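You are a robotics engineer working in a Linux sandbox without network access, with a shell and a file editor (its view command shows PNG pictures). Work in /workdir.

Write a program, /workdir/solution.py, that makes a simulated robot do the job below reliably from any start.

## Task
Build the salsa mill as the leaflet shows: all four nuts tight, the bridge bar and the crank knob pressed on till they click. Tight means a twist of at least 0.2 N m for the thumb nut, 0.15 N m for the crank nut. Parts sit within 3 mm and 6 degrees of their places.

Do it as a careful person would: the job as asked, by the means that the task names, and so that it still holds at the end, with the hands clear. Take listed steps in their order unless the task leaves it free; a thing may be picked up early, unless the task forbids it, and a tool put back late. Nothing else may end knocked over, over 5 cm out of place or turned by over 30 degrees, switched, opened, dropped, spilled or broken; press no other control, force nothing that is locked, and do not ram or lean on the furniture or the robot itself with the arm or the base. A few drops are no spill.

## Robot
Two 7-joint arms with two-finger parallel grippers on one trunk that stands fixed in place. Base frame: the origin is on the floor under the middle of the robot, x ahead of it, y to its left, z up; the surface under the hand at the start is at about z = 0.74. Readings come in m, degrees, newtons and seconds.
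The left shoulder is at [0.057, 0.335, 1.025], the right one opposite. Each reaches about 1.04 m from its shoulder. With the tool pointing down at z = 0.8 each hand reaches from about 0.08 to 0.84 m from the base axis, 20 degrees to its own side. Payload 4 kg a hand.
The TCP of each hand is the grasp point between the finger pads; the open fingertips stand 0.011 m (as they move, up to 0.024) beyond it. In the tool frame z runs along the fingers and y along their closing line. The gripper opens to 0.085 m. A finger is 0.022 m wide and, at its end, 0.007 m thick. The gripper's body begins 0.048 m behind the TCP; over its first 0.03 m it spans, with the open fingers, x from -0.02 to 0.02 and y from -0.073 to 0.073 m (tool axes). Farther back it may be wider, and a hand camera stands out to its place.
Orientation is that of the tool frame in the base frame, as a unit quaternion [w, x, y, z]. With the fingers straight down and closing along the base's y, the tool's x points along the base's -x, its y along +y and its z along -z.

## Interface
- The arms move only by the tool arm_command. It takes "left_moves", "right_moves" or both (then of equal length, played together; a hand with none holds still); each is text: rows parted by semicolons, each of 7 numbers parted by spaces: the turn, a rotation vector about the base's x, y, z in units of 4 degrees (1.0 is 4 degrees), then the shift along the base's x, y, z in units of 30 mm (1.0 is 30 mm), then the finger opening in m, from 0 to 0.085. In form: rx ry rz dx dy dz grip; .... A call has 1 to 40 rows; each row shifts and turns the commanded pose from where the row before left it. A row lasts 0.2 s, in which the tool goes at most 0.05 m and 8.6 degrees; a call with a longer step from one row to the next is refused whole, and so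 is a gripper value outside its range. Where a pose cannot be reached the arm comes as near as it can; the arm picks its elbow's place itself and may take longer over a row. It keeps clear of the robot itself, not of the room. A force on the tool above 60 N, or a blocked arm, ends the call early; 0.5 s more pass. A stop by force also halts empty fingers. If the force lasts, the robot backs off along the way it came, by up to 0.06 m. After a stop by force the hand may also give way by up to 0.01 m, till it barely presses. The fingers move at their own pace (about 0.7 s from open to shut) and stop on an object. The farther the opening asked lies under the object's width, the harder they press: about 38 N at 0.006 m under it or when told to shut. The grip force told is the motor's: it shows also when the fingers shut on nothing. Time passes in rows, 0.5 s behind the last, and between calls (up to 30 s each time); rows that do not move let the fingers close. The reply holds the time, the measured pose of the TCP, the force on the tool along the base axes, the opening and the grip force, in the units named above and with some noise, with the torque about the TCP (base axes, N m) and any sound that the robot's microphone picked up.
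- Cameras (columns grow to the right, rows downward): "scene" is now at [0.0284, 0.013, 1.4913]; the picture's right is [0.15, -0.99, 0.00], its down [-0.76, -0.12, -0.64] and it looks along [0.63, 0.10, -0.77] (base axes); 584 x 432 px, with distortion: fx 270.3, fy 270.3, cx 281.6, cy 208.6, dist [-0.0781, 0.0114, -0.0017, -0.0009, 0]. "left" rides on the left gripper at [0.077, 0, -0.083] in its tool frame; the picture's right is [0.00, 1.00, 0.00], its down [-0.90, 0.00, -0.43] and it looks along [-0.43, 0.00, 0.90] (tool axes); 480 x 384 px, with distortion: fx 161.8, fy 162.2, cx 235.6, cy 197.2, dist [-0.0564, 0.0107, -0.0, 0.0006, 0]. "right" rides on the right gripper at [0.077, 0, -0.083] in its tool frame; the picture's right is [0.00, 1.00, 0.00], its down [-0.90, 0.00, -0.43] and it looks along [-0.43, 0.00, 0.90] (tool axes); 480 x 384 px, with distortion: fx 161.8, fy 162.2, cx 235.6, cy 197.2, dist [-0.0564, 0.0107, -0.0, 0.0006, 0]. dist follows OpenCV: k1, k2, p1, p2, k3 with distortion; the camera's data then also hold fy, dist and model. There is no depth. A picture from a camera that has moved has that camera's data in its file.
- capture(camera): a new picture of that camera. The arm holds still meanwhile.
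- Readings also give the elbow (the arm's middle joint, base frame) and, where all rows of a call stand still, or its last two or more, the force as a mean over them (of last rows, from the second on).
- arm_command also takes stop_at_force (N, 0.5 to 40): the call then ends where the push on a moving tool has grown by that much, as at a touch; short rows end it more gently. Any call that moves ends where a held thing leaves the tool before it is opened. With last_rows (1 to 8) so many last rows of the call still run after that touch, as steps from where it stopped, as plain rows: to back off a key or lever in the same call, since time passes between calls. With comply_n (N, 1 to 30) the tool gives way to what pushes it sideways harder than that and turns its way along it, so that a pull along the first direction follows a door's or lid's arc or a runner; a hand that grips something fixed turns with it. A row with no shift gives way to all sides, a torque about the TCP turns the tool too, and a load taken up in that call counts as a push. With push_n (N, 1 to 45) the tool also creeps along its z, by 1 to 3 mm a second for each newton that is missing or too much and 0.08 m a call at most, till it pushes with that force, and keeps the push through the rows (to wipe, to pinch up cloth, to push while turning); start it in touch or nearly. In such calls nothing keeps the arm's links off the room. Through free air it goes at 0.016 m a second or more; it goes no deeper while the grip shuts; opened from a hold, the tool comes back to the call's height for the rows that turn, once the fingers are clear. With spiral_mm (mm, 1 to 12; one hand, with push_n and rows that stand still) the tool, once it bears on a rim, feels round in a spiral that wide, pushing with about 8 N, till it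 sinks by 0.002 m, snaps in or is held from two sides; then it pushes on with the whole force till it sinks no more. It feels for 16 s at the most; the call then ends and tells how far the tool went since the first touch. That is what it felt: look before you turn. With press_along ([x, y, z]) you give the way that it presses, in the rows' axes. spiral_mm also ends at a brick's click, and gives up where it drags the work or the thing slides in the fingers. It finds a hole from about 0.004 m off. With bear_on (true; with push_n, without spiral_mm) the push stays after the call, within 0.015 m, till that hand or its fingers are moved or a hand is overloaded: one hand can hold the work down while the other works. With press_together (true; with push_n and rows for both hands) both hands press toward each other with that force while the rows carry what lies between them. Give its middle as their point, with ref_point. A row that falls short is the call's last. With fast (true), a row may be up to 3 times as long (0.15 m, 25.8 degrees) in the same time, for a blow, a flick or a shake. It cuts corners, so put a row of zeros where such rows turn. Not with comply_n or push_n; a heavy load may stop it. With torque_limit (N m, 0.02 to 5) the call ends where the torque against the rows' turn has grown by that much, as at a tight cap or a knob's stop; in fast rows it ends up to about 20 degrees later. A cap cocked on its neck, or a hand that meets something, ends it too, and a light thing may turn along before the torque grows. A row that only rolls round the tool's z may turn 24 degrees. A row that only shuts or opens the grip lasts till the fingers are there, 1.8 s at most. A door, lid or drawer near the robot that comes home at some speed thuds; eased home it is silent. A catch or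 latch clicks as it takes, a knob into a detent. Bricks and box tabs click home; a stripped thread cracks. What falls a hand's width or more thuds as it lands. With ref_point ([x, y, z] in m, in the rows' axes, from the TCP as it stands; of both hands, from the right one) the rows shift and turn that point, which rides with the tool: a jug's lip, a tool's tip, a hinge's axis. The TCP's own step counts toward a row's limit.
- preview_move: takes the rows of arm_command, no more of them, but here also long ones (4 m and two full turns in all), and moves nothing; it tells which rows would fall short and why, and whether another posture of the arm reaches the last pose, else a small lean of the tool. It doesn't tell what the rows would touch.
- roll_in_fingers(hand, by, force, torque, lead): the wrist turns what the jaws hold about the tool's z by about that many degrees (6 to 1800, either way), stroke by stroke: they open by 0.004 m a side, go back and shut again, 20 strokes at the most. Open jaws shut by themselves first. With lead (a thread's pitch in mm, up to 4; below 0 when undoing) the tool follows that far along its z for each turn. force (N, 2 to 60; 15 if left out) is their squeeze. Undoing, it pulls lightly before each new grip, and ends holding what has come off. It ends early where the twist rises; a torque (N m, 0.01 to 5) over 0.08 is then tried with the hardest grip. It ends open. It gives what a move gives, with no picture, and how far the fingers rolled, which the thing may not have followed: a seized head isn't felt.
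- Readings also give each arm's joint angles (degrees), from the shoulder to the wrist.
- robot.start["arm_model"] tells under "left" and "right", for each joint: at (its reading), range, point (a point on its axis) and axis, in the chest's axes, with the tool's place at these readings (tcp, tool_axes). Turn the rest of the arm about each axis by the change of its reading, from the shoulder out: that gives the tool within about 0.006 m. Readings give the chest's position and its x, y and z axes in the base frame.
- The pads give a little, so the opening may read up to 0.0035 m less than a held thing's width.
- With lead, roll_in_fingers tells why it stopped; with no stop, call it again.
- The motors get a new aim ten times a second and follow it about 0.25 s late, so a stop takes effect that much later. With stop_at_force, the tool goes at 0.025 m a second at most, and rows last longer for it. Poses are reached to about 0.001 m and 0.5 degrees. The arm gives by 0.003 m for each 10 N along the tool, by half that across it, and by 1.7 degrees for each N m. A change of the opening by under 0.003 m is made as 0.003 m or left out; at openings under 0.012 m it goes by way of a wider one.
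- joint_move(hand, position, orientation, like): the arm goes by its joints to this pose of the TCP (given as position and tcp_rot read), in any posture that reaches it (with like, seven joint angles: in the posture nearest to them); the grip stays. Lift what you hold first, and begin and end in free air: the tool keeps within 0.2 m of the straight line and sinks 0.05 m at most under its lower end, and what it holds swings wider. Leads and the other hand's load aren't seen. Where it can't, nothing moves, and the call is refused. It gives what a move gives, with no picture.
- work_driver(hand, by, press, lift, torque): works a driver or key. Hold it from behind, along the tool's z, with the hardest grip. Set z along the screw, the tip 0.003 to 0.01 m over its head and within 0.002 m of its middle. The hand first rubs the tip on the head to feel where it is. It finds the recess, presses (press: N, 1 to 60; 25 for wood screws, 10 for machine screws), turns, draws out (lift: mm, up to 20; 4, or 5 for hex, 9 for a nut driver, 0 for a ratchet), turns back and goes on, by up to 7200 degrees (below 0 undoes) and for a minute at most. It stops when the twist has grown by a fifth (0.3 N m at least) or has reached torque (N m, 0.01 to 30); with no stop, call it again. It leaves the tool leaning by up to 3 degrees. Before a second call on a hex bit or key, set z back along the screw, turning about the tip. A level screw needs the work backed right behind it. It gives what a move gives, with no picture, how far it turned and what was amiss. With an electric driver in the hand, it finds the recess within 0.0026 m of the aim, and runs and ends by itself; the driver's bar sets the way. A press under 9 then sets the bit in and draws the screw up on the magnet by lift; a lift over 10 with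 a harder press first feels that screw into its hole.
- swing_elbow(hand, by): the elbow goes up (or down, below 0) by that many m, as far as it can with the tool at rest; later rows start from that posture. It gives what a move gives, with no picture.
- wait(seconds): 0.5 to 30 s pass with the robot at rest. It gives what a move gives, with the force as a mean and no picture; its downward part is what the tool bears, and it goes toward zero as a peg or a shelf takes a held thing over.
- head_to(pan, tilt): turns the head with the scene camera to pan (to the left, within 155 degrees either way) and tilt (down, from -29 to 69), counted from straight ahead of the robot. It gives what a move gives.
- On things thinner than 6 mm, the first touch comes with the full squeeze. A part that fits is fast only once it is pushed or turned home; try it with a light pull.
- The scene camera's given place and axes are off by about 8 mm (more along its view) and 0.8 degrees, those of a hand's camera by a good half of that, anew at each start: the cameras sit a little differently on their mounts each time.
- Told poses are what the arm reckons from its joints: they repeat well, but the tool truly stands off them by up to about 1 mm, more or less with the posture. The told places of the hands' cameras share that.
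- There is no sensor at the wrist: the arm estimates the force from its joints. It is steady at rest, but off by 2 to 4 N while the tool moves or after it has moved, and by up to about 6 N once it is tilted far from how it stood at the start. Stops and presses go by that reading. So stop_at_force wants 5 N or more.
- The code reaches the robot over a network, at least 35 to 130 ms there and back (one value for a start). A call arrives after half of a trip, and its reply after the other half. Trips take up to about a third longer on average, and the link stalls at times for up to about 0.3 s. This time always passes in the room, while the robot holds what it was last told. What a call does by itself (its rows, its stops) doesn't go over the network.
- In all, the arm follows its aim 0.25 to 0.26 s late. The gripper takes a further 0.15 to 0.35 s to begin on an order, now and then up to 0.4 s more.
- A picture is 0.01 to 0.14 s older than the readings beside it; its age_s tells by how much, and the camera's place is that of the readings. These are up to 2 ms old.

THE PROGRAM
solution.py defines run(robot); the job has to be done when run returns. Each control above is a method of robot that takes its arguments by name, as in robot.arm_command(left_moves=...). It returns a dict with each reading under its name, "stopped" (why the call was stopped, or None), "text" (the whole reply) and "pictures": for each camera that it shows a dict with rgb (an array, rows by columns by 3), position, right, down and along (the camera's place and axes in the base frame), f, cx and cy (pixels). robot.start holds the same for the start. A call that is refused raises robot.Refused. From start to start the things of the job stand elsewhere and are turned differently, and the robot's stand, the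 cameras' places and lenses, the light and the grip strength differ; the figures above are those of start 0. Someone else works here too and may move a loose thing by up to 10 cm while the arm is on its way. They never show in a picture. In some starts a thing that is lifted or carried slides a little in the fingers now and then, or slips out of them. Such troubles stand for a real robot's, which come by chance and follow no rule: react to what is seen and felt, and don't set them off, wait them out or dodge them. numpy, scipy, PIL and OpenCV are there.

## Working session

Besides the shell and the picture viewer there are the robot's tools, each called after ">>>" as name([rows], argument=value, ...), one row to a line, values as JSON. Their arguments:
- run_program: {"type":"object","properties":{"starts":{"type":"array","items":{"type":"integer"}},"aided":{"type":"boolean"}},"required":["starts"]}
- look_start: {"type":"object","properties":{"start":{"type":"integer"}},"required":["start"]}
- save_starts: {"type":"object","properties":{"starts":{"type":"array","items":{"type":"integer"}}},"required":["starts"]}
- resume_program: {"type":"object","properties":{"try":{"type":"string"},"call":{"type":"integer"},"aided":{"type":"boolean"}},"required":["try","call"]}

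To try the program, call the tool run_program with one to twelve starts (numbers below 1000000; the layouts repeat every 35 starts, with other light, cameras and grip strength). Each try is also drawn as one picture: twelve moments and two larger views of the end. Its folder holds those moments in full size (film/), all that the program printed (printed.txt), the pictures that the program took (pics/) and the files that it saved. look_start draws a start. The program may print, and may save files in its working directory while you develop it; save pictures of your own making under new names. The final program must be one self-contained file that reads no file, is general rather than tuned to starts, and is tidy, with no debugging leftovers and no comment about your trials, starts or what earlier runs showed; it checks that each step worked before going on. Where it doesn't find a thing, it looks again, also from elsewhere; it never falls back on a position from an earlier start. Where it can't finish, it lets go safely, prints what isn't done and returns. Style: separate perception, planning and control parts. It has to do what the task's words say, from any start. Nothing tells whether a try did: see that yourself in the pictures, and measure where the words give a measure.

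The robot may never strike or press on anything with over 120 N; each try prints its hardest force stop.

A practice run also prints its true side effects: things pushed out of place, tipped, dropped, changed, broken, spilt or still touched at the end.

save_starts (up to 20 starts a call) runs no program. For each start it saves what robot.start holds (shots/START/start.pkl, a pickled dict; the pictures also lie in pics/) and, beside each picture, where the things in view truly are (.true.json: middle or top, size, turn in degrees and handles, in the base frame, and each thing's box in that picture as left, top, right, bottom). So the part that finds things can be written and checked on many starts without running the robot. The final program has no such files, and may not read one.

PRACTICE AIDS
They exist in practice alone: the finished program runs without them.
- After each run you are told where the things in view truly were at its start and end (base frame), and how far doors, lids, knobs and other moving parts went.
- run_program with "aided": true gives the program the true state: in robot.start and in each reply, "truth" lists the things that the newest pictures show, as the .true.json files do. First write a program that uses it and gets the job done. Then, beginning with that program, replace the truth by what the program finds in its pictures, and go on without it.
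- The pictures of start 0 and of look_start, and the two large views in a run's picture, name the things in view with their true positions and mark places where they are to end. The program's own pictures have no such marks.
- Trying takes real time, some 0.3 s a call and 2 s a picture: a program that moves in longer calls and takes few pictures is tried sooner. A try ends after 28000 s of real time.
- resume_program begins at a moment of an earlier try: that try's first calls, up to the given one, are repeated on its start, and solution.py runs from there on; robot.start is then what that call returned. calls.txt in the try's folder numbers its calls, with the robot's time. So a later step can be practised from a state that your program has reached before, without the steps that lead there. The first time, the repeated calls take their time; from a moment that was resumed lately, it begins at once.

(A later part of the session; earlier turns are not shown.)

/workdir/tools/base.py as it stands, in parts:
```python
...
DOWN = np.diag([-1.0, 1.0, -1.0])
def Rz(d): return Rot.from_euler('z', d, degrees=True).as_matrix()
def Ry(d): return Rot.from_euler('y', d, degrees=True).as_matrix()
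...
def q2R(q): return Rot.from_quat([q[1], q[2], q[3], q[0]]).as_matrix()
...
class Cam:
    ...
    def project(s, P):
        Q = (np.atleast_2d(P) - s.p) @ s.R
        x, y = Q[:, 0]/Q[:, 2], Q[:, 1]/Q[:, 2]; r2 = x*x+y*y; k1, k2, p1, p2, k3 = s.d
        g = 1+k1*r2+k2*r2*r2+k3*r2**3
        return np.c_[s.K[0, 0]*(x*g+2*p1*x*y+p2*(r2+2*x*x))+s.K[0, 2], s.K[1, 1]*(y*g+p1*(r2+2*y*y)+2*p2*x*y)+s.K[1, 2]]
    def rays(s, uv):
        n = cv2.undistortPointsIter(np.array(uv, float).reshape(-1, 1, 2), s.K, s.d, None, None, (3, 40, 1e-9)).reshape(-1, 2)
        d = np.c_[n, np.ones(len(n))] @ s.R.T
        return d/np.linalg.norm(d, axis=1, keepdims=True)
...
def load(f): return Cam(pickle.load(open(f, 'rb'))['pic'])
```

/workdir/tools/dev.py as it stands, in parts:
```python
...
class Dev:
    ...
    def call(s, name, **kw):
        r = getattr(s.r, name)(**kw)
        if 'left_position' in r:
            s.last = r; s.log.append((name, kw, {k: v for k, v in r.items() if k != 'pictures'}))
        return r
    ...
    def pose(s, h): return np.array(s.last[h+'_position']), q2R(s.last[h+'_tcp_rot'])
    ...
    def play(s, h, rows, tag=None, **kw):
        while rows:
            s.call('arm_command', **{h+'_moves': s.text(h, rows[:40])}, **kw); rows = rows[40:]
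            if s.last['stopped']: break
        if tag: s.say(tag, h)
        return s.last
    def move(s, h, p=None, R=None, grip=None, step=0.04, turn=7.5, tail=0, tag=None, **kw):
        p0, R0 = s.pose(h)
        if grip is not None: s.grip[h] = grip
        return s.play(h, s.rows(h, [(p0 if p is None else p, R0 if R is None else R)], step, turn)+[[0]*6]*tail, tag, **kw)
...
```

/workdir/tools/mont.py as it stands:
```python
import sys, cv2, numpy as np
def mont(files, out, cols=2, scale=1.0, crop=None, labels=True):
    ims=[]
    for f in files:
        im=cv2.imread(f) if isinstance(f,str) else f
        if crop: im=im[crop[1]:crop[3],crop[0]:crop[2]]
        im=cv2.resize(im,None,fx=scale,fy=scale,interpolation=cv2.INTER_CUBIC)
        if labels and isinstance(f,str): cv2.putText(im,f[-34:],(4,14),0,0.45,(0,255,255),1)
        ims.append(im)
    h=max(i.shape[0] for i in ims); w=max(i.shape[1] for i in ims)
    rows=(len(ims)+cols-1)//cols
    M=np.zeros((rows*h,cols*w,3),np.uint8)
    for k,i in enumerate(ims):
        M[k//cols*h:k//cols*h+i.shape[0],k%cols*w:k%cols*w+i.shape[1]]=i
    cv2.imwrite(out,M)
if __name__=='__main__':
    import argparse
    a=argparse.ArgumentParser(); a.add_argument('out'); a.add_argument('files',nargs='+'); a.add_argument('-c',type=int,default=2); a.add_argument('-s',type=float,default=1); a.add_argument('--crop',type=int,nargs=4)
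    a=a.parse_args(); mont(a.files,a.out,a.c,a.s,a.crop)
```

View /workdir/view/m.png

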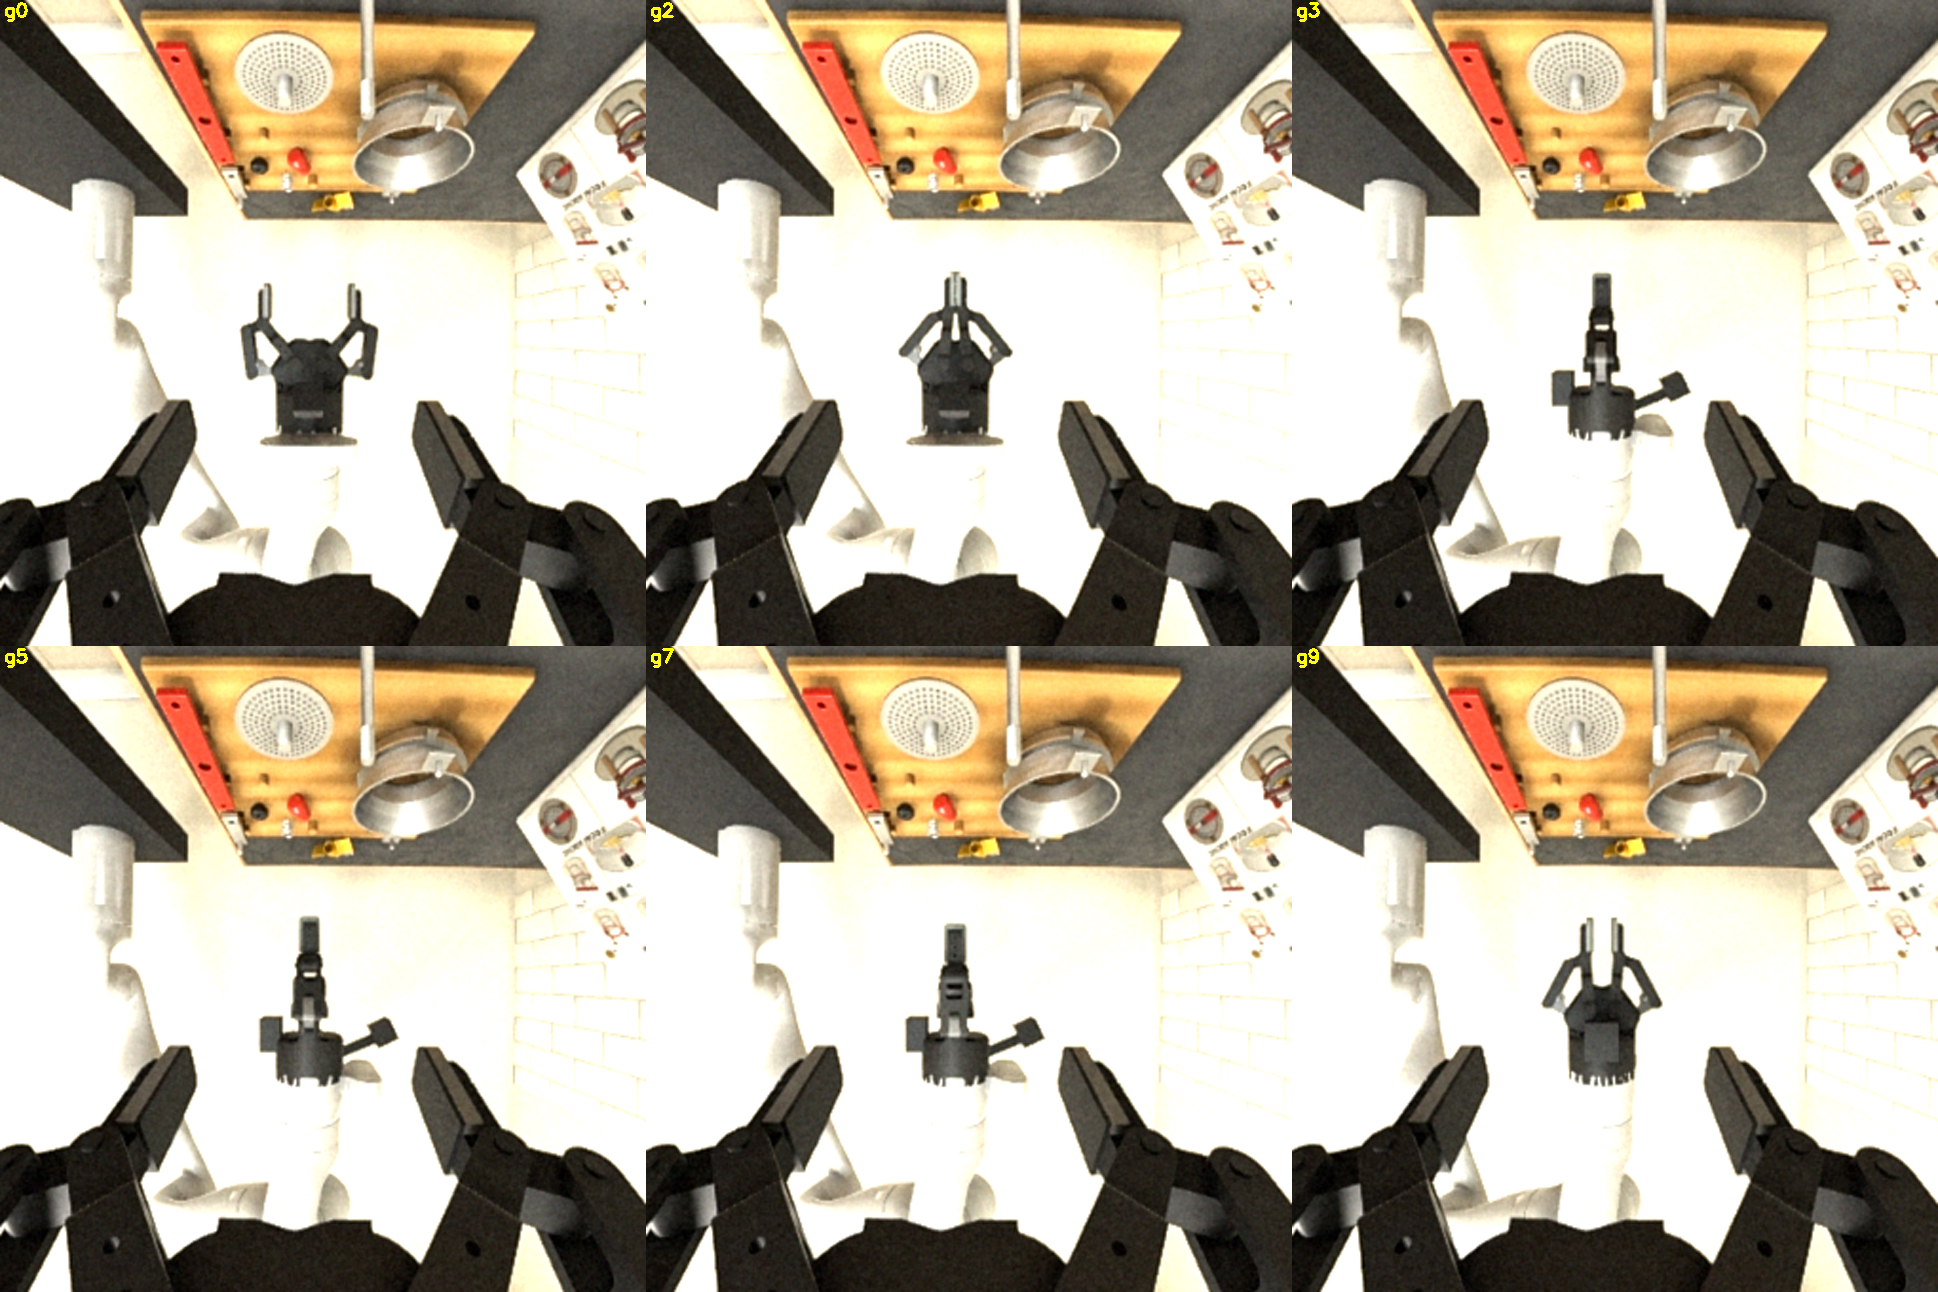

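```bash
cd /workdir; cat > tools/cal0.py <<'EOF'
import sys; sys.path.insert(0,'/workdir/tools')
from base import *
from scipy.optimize import least_squares
def feats(c):
    g=cv2.cvtColor(c.rgb,cv2.COLOR_RGB2GRAY)
    g=cv2.resize(g,None,fx=2,fy=2,interpolation=cv2.INTER_CUBIC)
    m=np.full(g.shape,255,np.uint8); m[2*232:]=0
    k,d=cv2.SIFT_create(1500,contrastThreshold=0.02,enable_precise_upscale=True).detectAndCompute(g,m)
    uv=(np.array([p.pt for p in k])+0.5)/2-0.5
    return c.rays(uv)@c.R, np.sqrt(d/d.sum(1,keepdims=True)).astype(np.float32)
def mounted(c,x):
    import copy
    c=copy.copy(c); c.p=c.p+c.R@x[:3]; c.R=c.R@Rot.from_rotvec(x[3:]).as_matrix(); return c
def calib(cams,verbose=True):
    F=[feats(c) for c in cams]; A=[];B=[];I=[];J=[]
    for i in range(len(cams)):
        for j in range(i):
            if np.linalg.norm(cams[i].p-cams[j].p)<0.03: continue
            m=cv2.BFMatcher().knnMatch(F[i][1],F[j][1],k=2)
            for a,b in m:
                if a.distance<0.75*b.distance: A.append(F[i][0][a.queryIdx]);B.append(F[j][0][a.trainIdx]);I.append(i);J.append(j)
    A,B,I,J=map(np.array,(A,B,I,J)); P=np.array([c.p for c in cams]); R=np.array([c.R for c in cams])
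    def res(x,full=False):
        M=Rot.from_rotvec(x[3:]).as_matrix(); p=P+R@x[:3]; r=R@M
        a=np.einsum('nij,nj->ni',r[I],A); b=np.einsum('nij,nj->ni',r[J],B); t=p[J]-p[I]
        na=np.cross(t,b); nb=np.cross(a,t); e=(a*na).sum(1)/np.sqrt((na**2).sum(1)+(nb**2).sum(1))*170
        if full:
            n=np.cross(a,b); s=(na*n).sum(1)/(n*n).sum(1); return e,p[I]+a*s[:,None],s
        return e
    x=np.zeros(6); e,X,s=res(x,True); ok=(abs(e)<12)&(s>0.05)&(s<0.7)&(X[:,2]>0.70)&(X[:,2]<1.05)
    for sc in (3,1,0.4,0.25):
        o=least_squares(lambda x:res(x)[ok],x,loss='cauchy',f_scale=sc,x_scale=[1e-3]*3+[5e-3]*3); x=o.x
    e,X,s=res(x,True); inl=ok&(abs(e)<0.8)
    if verbose: print(len(e),ok.sum(),inl.sum(),'rms',e[inl].std().round(3),'t mm',(x[:3]*1e3).round(2),'r deg',np.degrees(x[3:]).round(3),'sd',(np.sqrt(np.diag(np.linalg.inv(o.jac.T@o.jac)))*0.3*[1e3,1e3,1e3,57,57,57]).round(3))
    return x,X[inl]
if __name__=='__main__':
    import glob
    D='/workdir/runs/006_start4/'
    for n in ('hop0','hop3','base2','ring4','g0'):
        q=pickle.load(open(D+n+'.pkl','rb')); c=Cam(q['pic']); h='right' if n.startswith('hop') else 'left'
        Rt=q2R(q['r'][h+'_tcp_rot']); print(n,Rt.T@(c.p-q['r'][h+'_position']),(Rt.T@c.R).ravel(),q['pic']['age_s'])
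    out={}
    for h,groups in (('right',['hop','disc','rot','spr','bar','arm']),('left',['base','ring','leg'])):
        al=[]
        for g in groups:
            cams=[load(f) for f in sorted(glob.glob(D+g+'?.pkl'))]; al+=cams
            print(g,end=' '); calib(cams)
        print('all',h,end=' '); x,X=calib(al); out[h]=x
        hist,ed=np.histogram(X[:,2],np.arange(0.73,0.78,0.001)); print(dict(zip(ed.round(3).tolist(),hist.tolist())))
    pickle.dump(out,open('/workdir/tools/cal4.pkl','wb'))
EOF
time python3 tools/cal0.py
```

```text
hop0 [ 0.0772 -0.0003 -0.084 ] [ 0.0001 -0.9016 -0.4327  1.     -0.0012  0.0028 -0.0031 -0.4327  0.9016] 0.035
hop3 [ 0.0772  0.0003 -0.0836] [ 0.0022 -0.902  -0.4317  1.      0.0033 -0.0017  0.0029 -0.4316  0.902 ] 0.03
base2 [ 0.0769 -0.0015 -0.083 ] [-0.0004 -0.9032 -0.4292  1.      0.0008 -0.0027  0.0028 -0.4293  0.9032] 0.028
ring4 [ 0.0779  0.0014 -0.0832] [ 0.0011 -0.9028 -0.4304  1.     -0.0001  0.0029 -0.0026 -0.4303  0.9027] 0.032
g0 [ 0.0778 -0.     -0.0839] [-0.0021 -0.9036 -0.4282  1.     -0.0025  0.0004 -0.0014 -0.4282  0.9036] 0.031
hop 351 167 89 rms 0.293 t mm [ 1.65  2.05 -5.51] r deg [-0.106  0.006  0.415] sd [0.268 0.731 3.484 0.107 0.077 0.145]
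disc Traceback (most recent call last):
  File "/workdir/tools/cal0.py", line 47, in <module>
    print(g,end=' '); calib(cams)
                      ~~~~~^^^^^^
  File "/workdir/tools/cal0.py", line 34, in calib
    if verbose: print(len(e),ok.sum(),inl.sum(),'rms',e[inl].std().round(3),'t mm',(x[:3]*1e3).round(2),'r deg',np.degrees(x[3:]).round(3),'sd',(np.sqrt(np.diag(np.linalg.inv(o.jac.T@o.jac)))*0.3*[1e3,1e3,1e3,57,57,57]).round(3))
                                                                                                                                                                 ~~~~~~~~~~~~~^^^^^^^^^^^^^^^
    ainv = _umath_linalg.inv(a, signature=signature)
    raise LinAlgError("Singular matrix")
numpy.linalg.LinAlgError: Singular matrix

real	0m1.941s
user	0m2.289s
sys	0m0.350s
```

```bash
cd /workdir; sed -i 's/np.linalg.inv(o.jac.T@o.jac)/np.linalg.pinv(o.jac.T@o.jac)/' tools/cal0.py; time python3 tools/cal0.py | tail -n +6; cat > exp.py <<'EOF'
def run(robot):
    d = Dev(robot)
    h = 'right'
    d.move('left', [0.3, 0.55, 1.1])
    def rep(tag, p, R):
        p1, R1 = d.pose(h); print(tag, 't', d.last['t'], 'dp mm', ((p1-p)*1e3).round(2), 'dR', np.degrees(Rot.from_matrix(R1 @ R.T).as_rotvec()).round(2), 'F', d.last[h+'_wrist_force'], 'q', d.last[h+'_joint angles'])
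    for p, R in (([0.5, -0.1, 0.95], Rz(-170) @ DOWN), ([0.4, -0.3, 0.90], Rz(-100) @ DOWN), ([0.62, 0.05, 0.98], Ry(-20) @ Rz(-200) @ DOWN)):
        p = np.array(p)
        d.move(h, p, R); rep('move', p, R)
        for k in range(3): d.call('wait', seconds=0.5); rep(' wait', p, R)
        d.play(h, [[0]*6]); rep(' zero', p, R)
        d.play(h, [[0, 0, 0, 0, 0, 1/3]]); rep(' +10z', p, R)
        d.play(h, [[0, 0, 0, 0, 0, -1/3]]); rep(' -10z', p, R)
        for k in range(3): d.play(h, [[0, 0, 0, 1, 0, 0]]); rep(' +30x', p, R)
        d.play(h, [[0, 0, 0, -1, 0, 0]]*3+[[0]*6]*3); rep(' back', p, R)
        d.call('wait', seconds=1); rep(' wait', p, R)
        for k in range(3): d.play(h, [[0, 0, 0, 0, 0.01, 0]]); rep(' +.3y', p, R)
    print(d.last.keys(), d.last['pictures'].keys())
EOF
cat tools/base.py tools/dev.py exp.py > solution.py
```

```text
hop 351 167 89 rms 0.293 t mm [ 1.65  2.05 -5.51] r deg [-0.106  0.006  0.415] sd [0.268 0.731 3.484 0.107 0.077 0.145]
disc 53 10 6 rms 0.128 t mm [  -3.32 -385.8  1105.65] r deg [10.193 -0.788  3.665] sd [0.002 0.007 0.003 0.328 0.094 0.024]
rot 140 74 35 rms 0.4 t mm [ -2.87  10.84 -19.92] r deg [1.954 1.386 0.597] sd [0.848 2.012 5.033 0.635 0.313 0.406]
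spr 12 8 7 rms 0.256 t mm [ 10718.75 -13601.55  -3263.03] r deg [  0.813 -11.733  32.655] sd [456034.898 318466.389 121041.904      1.333    634.498   1735.139]
bar 94 26 11 rms 0.118 t mm [  -0.74   91.64 -175.4 ] r deg [-29.258  23.962 -27.179] sd [0.095 0.128 0.045 0.889 0.427 0.278]
arm 265 139 67 rms 0.404 t mm [  2.53  30.82 -51.17] r deg [ 4.12  -1.372  4.174] sd [0.298 0.767 2.478 0.079 0.387 1.373]
all right 8388 2524 890 rms 0.328 t mm [ 0.8   3.14 -8.84] r deg [-0.019  0.22   0.161] sd [0.081 0.155 0.216 0.047 0.019 0.015]
{0.73: 0, 0.731: 1, 0.732: 2, 0.733: 2, 0.734: 2, 0.735: 7, 0.736: 1, 0.737: 0, 0.738: 3, 0.739: 1, 0.74: 3, 0.741: 1, 0.742: 4, 0.743: 8, 0.744: 11, 0.745: 13, 0.746: 14, 0.747: 9, 0.748: 12, 0.749: 13, 0.75: 14, 0.751: 21, 0.752: 28, 0.753: 26, 0.754: 81, 0.755: 131, 0.756: 53, 0.757: 8, 0.758: 20, 0.759: 37, 0.76: 22, 0.761: 16, 0.762: 29, 0.763: 28, 0.764: 31, 0.765: 12, 0.766: 11, 0.767: 15, 0.768: 9, 0.769: 17, 0.77: 15, 0.771: 13, 0.772: 20, 0.773: 22, 0.774: 14, 0.775: 5, 0.776: 3, 0.777: 2, 0.778: 0, 0.779: 2}
base 587 509 418 rms 0.257 t mm [  4.75   0.41 -11.79] r deg [ 0.08   0.009 -0.01 ] sd [0.298 1.295 7.681 0.06  0.082 0.194]
ring 177 114 83 rms 0.324 t mm [  4.39   0.72 -11.2 ] r deg [ 0.348  0.157 -0.415] sd [ 0.569  3.044 15.912  0.266  0.382  1.2  ]
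leg 316 247 217 rms 0.259 t mm [ 3.93 -1.37  1.22] r deg [ 0.159  0.204 -0.156] sd [0.292 0.958 4.299 0.102 0.063 0.156]
all left 2125 1372 1120 rms 0.279 t mm [ 4.27 -1.59 -1.01] r deg [ 0.048  0.114 -0.226] sd [0.107 0.195 0.255 0.038 0.021 0.019]
{0.73: 2, 0.731: 0, 0.732: 0, 0.733: 1, 0.734: 2, 0.735: 0, 0.736: 0, 0.737: 2, 0.738: 0, 0.739: 1, 0.74: 1, 0.741: 0, 0.742: 1, 0.743: 2, 0.744: 0, 0.745: 2, 0.746: 5, 0.747: 7, 0.748: 10, 0.749: 4, 0.75: 10, 0.751: 4, 0.752: 8, 0.753: 24, 0.754: 39, 0.755: 25, 0.756: 28, 0.757: 32, 0.758: 54, 0.759: 117, 0.76: 187, 0.761: 116, 0.762: 51, 0.763: 51, 0.764: 21, 0.765: 32, 0.766: 18, 0.767: 17, 0.768: 19, 0.769: 12, 0.77: 11, 0.771: 12, 0.772: 22, 0.773: 21, 0.774: 15, 0.775: 12, 0.776: 11, 0.777: 8, 0.778: 11, 0.779: 10}
real	0m12.335s
user	0m16.809s
sys	0m0.878s
```

>>> run_program(starts=[4], aided=true)

```text
start 4: the program ran to its end; ended at 57 s after 46 calls; force stops 0; side effects: none; picture: runs/007_start4/film.png
truly, at the start (base frame, m): mill base middle [0.525, 0.135, 0.814], turned -90.0 degrees; catch bowl middle [0.38, 0.414, 0.781], turned -121.0 degrees; mill leg middle [0.652, 0.299, 0.802], turned -110.0 degrees; mill leg middle [0.596, 0.319, 0.802], turned -110.0 degrees; mill leg middle [0.539, 0.339, 0.802], turned -110.0 degrees; carrier ring middle [0.646, 0.487, 0.772], turned -110.0 degrees; hopper middle [0.567, -0.116, 0.789], turned -91.0 degrees; sieve disc middle [0.424, -0.065, 0.765], turned -91.0 degrees; paddle rotor middle [0.509, -0.38, 0.751], turned 38.0 degrees; coil spring middle [0.41, -0.265, 0.763], turned -167.0 degrees; crank arm middle [0.327, -0.256, 0.78], turned -91.0 degrees; thumb nut middle [0.566, 0.387, 0.76], turned -19.0 degrees; thumb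 nut middle [0.646, 0.355, 0.76], turned -148.0 degrees; thumb nut middle [0.47, 0.489, 0.76], turned 27.0 degrees; bridge bar middle [0.33, -0.102, 0.768], turned -91.0 degrees; crank nut middle [0.372, -0.217, 0.76], turned -13.0 degrees
truly, at the end (base frame, m): mill base middle [0.525, 0.135, 0.814], turned -90.0 degrees; catch bowl middle [0.38, 0.414, 0.781], turned -121.0 degrees; mill leg middle [0.652, 0.299, 0.802], turned -110.0 degrees; mill leg middle [0.596, 0.319, 0.802], turned -110.0 degrees; mill leg middle [0.539, 0.339, 0.802], turned -110.0 degrees; carrier ring middle [0.646, 0.487, 0.772], turned -110.0 degrees; hopper middle [0.567, -0.116, 0.789], turned -91.0 degrees; sieve disc middle [0.424, -0.065, 0.765], turned -91.0 degrees; paddle rotor middle [0.509, -0.38, 0.751], turned 38.0 degrees; coil spring middle [0.41, -0.265, 0.763], turned -167.0 degrees; crank arm middle [0.327, -0.256, 0.78], turned -91.0 degrees; thumb nut middle [0.566, 0.387, 0.76], turned -19.0 degrees; thumb nut middle [0.646, 0.355, 0.76], turned -148.0 degrees; thumb nut middle [0.47, 0.489, 0.76], turned 27.0 degrees; bridge bar middle [0.33, -0.102, 0.768], turned -91.0 degrees; crank nut middle [0.372, -0.217, 0.76], turned -13.0 degrees
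8  0.34] F [0.7, -0.2, -0.8] q [-11.8, 17.4, -20.4, 117.9, 8.2, 45.8, 67.0]
 +.3y t 38.2 dp mm [-0.2  0.6  0. ] dR [ 0.15 -0.18  0.34] F [0.4, -0.2, -0.8] q [-11.7, 17.4, -20.4, 117.9, 8.2, 45.8, 66.8]
move t 42.9 dp mm [ 1.4  0.1 -0.1] dR [-0.02  0.01  0.  ] F [0.6, 0.6, -0.9] q [43.3, 42.6, 7.9, 59.2, 7.7, 62.8, -60.8]
 wait t 44.0 dp mm [ 1.2  0.1 -0.5] dR [-0.02  0.01  0.  ] F [0.5, 0.6, -0.7] q [43.3, 42.6, 7.9, 59.2, 7.7, 62.8, -60.8]
 wait t 45.0 dp mm [ 1.2  0.1 -0.4] dR [-0.02  0.01  0.  ] F [0.8, 0.6, -0.8] q [43.3, 42.6, 7.9, 59.2, 7.7, 62.8, -60.8]
 wait t 46.1 dp mm [ 1.2  0.1 -0.4] dR [-0.02  0.01  0.  ] F [0.6, 0.6, -1.0] q [43.3, 42.6, 7.9, 59.2, 7.7, 62.8, -60.8]
 zero t 47.6 dp mm [ 1.   0.7 -0.3] dR [-0.02  0.01  0.  ] F [0.6, 0.6, -0.8] q [43.4, 42.7, 7.9, 59.0, 7.7, 62.9, -60.8]
 +10z t 48.4 dp mm [0.6 0.5 9.9] dR [ 0.09 -0.01  0.02] F [0.4, 0.6, -0.9] q [43.3, 42.3, 7.9, 58.0, 7.6, 64.3, -60.5]
 -10z t 49.2 dp mm [0.8 0.6 0.2] dR [-0.02  0.01  0.  ] F [0.2, -0.8, -0.2] q [43.4, 42.6, 8.0, 59.1, 7.7, 62.9, -60.8]
 +30x t 50.0 dp mm [31.3  0.7  0. ] dR [0.11 0.1  0.02] F [0.2, -0.6, -0.7] q [40.9, 46.6, 7.5, 51.3, 6.7, 66.4, -58.3]
 +30x t 50.7 dp mm [60.9  0.7 -0.1] dR [0.11 0.1  0.02] F [0.1, 0.7, -0.6] q [38.7, 50.9, 7.2, 42.6, 5.9, 70.4, -56.1]
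 +30x t 51.7 dp mm [91.3  0.2 -0.5] dR [ 0.02  0.12 -0.11] F [0.2, 0.2, -1.2] q [36.4, 56.5, 7.0, 30.9, 5.1, 76.1, -53.9]
 back t 53.4 dp mm [ 0.8 -0.1 -0.3] dR [-0.02  0.01  0.  ] F [1.0, -0.6, -1.3] q [43.4, 42.6, 8.2, 59.3, 7.5, 62.8, -60.7]
 wait t 55.0 dp mm [ 0.9 -0.1 -0.4] dR [-0.02  0.01  0.  ] F [0.9, -0.4, -1.2] q [43.4, 42.6, 8.2, 59.2, 7.5, 62.8, -60.7]
 +.3y t 55.8 dp mm [ 0.7  0.9 -0.6] dR [-0.02  0.01  0.  ] F [0.7, -1.2, -1.0] q [43.5, 42.7, 8.2, 59.1, 7.5, 62.9, -60.7]
 +.3y t 56.6 dp mm [ 0.8  0.8 -0.6] dR [-0.02  0.01  0.  ] F [0.7, -1.1, -1.0] q [43.5, 42.7, 8.2, 59.1, 7.5, 62.9, -60.7]
 +.3y t 57.3 dp mm [ 0.8  0.8 -0.5] dR [-0.02  0.01  0.  ] F [0.8, -1.2, -1.0] q [43.5, 42.7, 8.2, 59.1, 7.5, 62.9, -60.7]
dict_keys(['stopped', 'text', 't', 'left_position', 'left_tcp_rot', 'left_wrist_force', 'left_torque', 'left_gripper_width', 'left_gripper_force', 'left_joint angles', 'left_elbow', 'right_position', 'right_tcp_rot', 'right_wrist_force', 'right_torque', 'right_gripper_width', 'right_gripper_force', 'right_joint angles', 'right_elbow', "right joints allow a turn about the tool's z of", 'chest position', 'chest axes', 'head pan, tilt', 'truth', 'pictures']) dict_keys([])
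```

```bash
cd /workdir; cut -c1-170 runs/007_start4/printed.txt | head -32
```

```text
move t 8.4 dp mm [-0.7 -0.6  1. ] dR [-0.01  0.11 -0.36] F [-0.2, 0.1, -0.2] q [23.9, 30.1, -5.5, 84.3, 2.9, 65.8, -20.2]
 wait t 9.5 dp mm [-0.8 -0.6  1.2] dR [ 0.1   0.12 -0.13] F [-0.3, 0.2, 0.0] q [23.9, 30.1, -5.5, 84.3, 3.0, 65.8, -20.0]
 wait t 10.5 dp mm [-0.8 -0.6  1.1] dR [ 0.1   0.12 -0.13] F [-0.3, 0.2, -0.1] q [23.9, 30.1, -5.5, 84.3, 2.9, 65.8, -20.0]
 wait t 11.6 dp mm [-0.8 -0.5  1.1] dR [ 0.1   0.12 -0.13] F [-0.4, 0.2, -0.2] q [23.9, 30.1, -5.5, 84.3, 2.9, 65.8, -20.0]
 zero t 12.4 dp mm [-0.8 -0.6  1.1] dR [ 0.1   0.12 -0.13] F [-0.3, 0.2, -0.1] q [23.9, 30.1, -5.5, 84.3, 3.0, 65.8, -20.0]
 +10z t 13.2 dp mm [-0.9 -0.7 11.6] dR [ 0.1   0.12 -0.13] F [-0.9, 0.5, -1.4] q [23.9, 29.5, -5.6, 83.3, 2.9, 67.4, -20.0]
 -10z t 13.9 dp mm [-0.8 -0.6  0.6] dR [-0.01  0.11 -0.13] F [-1.1, 0.3, -0.5] q [23.9, 30.1, -5.5, 84.3, 2.9, 65.8, -20.0]
 +30x t 14.8 dp mm [29.7 -1.   0.2] dR [ 0.09  0.24 -0.13] F [-1.5, -0.4, -1.1] q [22.8, 33.6, -5.2, 78.2, 3.0, 68.5, -18.3]
 +30x t 15.6 dp mm [58.9 -0.9  1.1] dR [ 0.09  0.24 -0.13] F [-0.1, 0.3, -0.2] q [21.8, 37.0, -4.9, 71.8, 2.9, 71.5, -16.8]
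 +30x t 16.4 dp mm [88.4 -1.   0.4] dR [ 0.08  0.35 -0.24] F [0.1, 0.2, -0.6] q [21.0, 40.9, -4.6, 64.7, 2.9, 74.8, -15.4]
 back t 18.2 dp mm [-1.1 -0.5  1.1] dR [ 0.1   0.12 -0.13] F [1.1, -0.3, -0.8] q [24.0, 30.1, -5.4, 84.3, 2.9, 65.8, -20.0]
 wait t 19.7 dp mm [-1.  -0.5  1.1] dR [ 0.1   0.12 -0.13] F [1.0, -0.3, -0.6] q [24.0, 30.1, -5.4, 84.3, 2.9, 65.8, -20.0]
 +.3y t 20.5 dp mm [-1.  -0.5  1.1] dR [ 0.1   0.12 -0.13] F [1.1, -0.3, -0.7] q [24.0, 30.1, -5.4, 84.3, 2.9, 65.8, -20.0]
 +.3y t 21.3 dp mm [-1.  -0.5  1.1] dR [ 0.1   0.12 -0.13] F [1.0, -0.1, -0.8] q [24.0, 30.1, -5.4, 84.3, 2.9, 65.8, -20.0]
 +.3y t 22.1 dp mm [-1.2  0.6  1. ] dR [ 0.1   0.12 -0.13] F [1.0, -0.5, -1.0] q [24.1, 30.1, -5.4, 84.2, 2.9, 65.9, -20.1]
move t 24.6 dp mm [-0.8 -0.6 -0.7] dR [ 0.22 -0.26  0.02] F [0.7, 0.9, -0.2] q [-11.8, 17.3, -20.2, 118.1, 7.9, 45.6, 66.9]
 wait t 25.7 dp mm [-0.5 -0.5 -0.6] dR [ 0.24 -0.1   0.34] F [0.9, 0.7, 0.0] q [-11.7, 17.4, -20.2, 118.0, 8.1, 45.8, 67.1]
 wait t 26.8 dp mm [-0.5 -0.5 -0.6] dR [ 0.24 -0.1   0.34] F [0.9, 0.6, 0.1] q [-11.7, 17.4, -20.2, 118.0, 8.1, 45.8, 67.1]
 wait t 27.9 dp mm [-0.4 -0.5 -0.6] dR [ 0.15 -0.18  0.34] F [1.0, 0.7, -0.1] q [-11.7, 17.4, -20.2, 118.0, 8.1, 45.8, 67.1]
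 zero t 28.6 dp mm [-0.5 -0.5 -0.6] dR [ 0.24 -0.1   0.34] F [0.8, 0.6, -0.1] q [-11.7, 17.4, -20.2, 118.0, 8.1, 45.8, 67.1]
 +10z t 29.4 dp mm [ 0.1 -0.3 10.3] dR [ 0.22 -0.26  0.34] F [0.4, 0.6, -0.9] q [-12.0, 16.3, -20.5, 116.9, 7.4, 47.7, 67.6]
 -10z t 30.2 dp mm [-0.8 -0.6 -0.4] dR [ 0.24 -0.1   0.34] F [1.3, 0.6, 0.1] q [-11.7, 17.4, -20.2, 118.0, 8.1, 45.8, 67.1]
 +30x t 31.0 dp mm [30.1 -1.  -0.4] dR [ 0.16 -0.01  0.34] F [0.0, 0.2, -0.8] q [-11.0, 20.8, -19.6, 112.7, 9.0, 47.8, 66.9]
 +30x t 31.7 dp mm [60.1 -0.9 -0.3] dR [ 0.16 -0.01  0.34] F [0.6, 0.1, -0.3] q [-10.2, 24.1, -19.1, 107.4, 9.8, 50.0, 66.8]
 +30x t 32.5 dp mm [90.2 -0.6  0.1] dR [ 0.16 -0.01  0.34] F [0.3, 0.3, -0.5] q [-9.5, 27.4, -18.6, 101.7, 10.4, 52.6, 66.9]
 back t 34.3 dp mm [ 0.  -0.8 -0.3] dR [ 0.15 -0.18  0.34] F [0.7, -0.1, -0.7] q [-11.8, 17.4, -20.4, 117.9, 8.1, 45.8, 67.0]
 wait t 35.9 dp mm [ 0.1 -0.8 -0.3] dR [ 0.15 -0.18  0.34] F [0.6, -0.3, -0.8] q [-11.8, 17.4, -20.4, 117.9, 8.2, 45.8, 67.0]
 +.3y t 36.6 dp mm [ 0.  -0.8 -0.3] dR [ 0.15 -0.18  0.34] F [0.7, -0.3, -0.8] q [-11.8, 17.4, -20.4, 117.9, 8.2, 45.8, 67.0]
 +.3y t 37.4 dp mm [ 0.  -0.8 -0.3] dR [ 0.15 -0.18  0.34] F [0.7, -0.2, -0.8] q [-11.8, 17.4, -20.4, 117.9, 8.2, 45.8, 67.0]
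 +.3y t 38.2 dp mm [-0.2  0.6  0. ] dR [ 0.15 -0.18  0.34] F [0.4, -0.2, -0.8] q [-11.7, 17.4, -20.4, 117.9, 8.2, 45.8, 66.8]
move t 42.9 dp mm [ 1.4  0.1 -0.1] dR [-0.02  0.01  0.  ] F [0.6, 0.6, -0.9] q [43.3, 42.6, 7.9, 59.2, 7.7, 62.8, -60.8]
 wait t 44.0 dp mm [ 1.2  0.1 -0.5] dR [-0.02  0.01  0.  ] F [0.5, 0.6, -0.7] q [43.3, 42.6, 7.9, 59.2, 7.7, 62.8, -60.8]
```

```bash
cd /workdir; cat > tools/rect.py <<'EOF'
import sys; sys.path.insert(0,'/workdir/tools')
from base import *
from cal0 import mounted
from mont import mont
CAL=pickle.load(open('/workdir/tools/cal4.pkl','rb'))
def cam(run,n,h): return mounted(load(f'/workdir/runs/{run}_start4/{n}.pkl'),CAL[h])
def rect(c,O,U,V,ur,vr,s=4,gain=1.2,grid=10,label=''):
    u=np.arange(ur[0],ur[1],1/s); v=np.arange(vr[1],vr[0],-1/s); uu,vv=np.meshgrid(u,v)
    P=np.array(O)+uu.reshape(-1,1)*1e-3*np.array(U)+vv.reshape(-1,1)*1e-3*np.array(V)
    m=c.project(P).reshape(len(v),len(u),2).astype(np.float32)
    im=cv2.convertScaleAbs(cv2.remap(c.rgb[:,:,::-1],m,None,cv2.INTER_CUBIC),alpha=gain); o=im.copy()
    for a in range(int(np.ceil(ur[0]/grid))*grid,ur[1],grid):
        x=int(round((a-ur[0])*s)); cv2.line(o,(x,0),(x,len(v)),(255,255,0),1)
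    for a in range(int(np.ceil(vr[0]/grid))*grid,vr[1],grid):
        y=int(round((vr[1]-a)*s)); cv2.line(o,(0,y),(len(u),y),(255,255,0),1)
    im=cv2.addWeighted(im,0.7,o,0.3,0)
    for a in range(int(np.ceil(ur[0]/grid/2))*grid*2,ur[1],grid*2): cv2.putText(im,str(a),(int((a-ur[0])*s)-6,len(v)-4),0,0.4,(255,0,255),1)
    for a in range(int(np.ceil(vr[0]/grid))*grid,vr[1],grid): cv2.putText(im,str(a),(1,int((vr[1]-a)*s)+4),0,0.4,(255,0,255),1)
    cv2.putText(im,label,(40,16),0,0.6,(0,0,255),2)
    return im
EOF
python3 - <<'EOF'
import sys; sys.path.insert(0,'/workdir/tools')
from rect import *
ims=[]
for n,ax in (('g0',1),('g1',1),('g9',1),('g2',1),('g3',0),('g7',0)):
    q=pickle.load(open(f'runs/006_start4/{n}.pkl','rb'))['r']; R=q2R(q['right_tcp_rot'])
    ims.append(rect(cam('006',n,'left'),q['right_position'],R[:,ax],R[:,2],(-85,105),(-190,35),s=3.2,gain=1.2,label=n+' w=%.4f'%q['right_gripper_width']))
mont(ims,'view/m.png',3)
EOF
```

```text
(no output)
```

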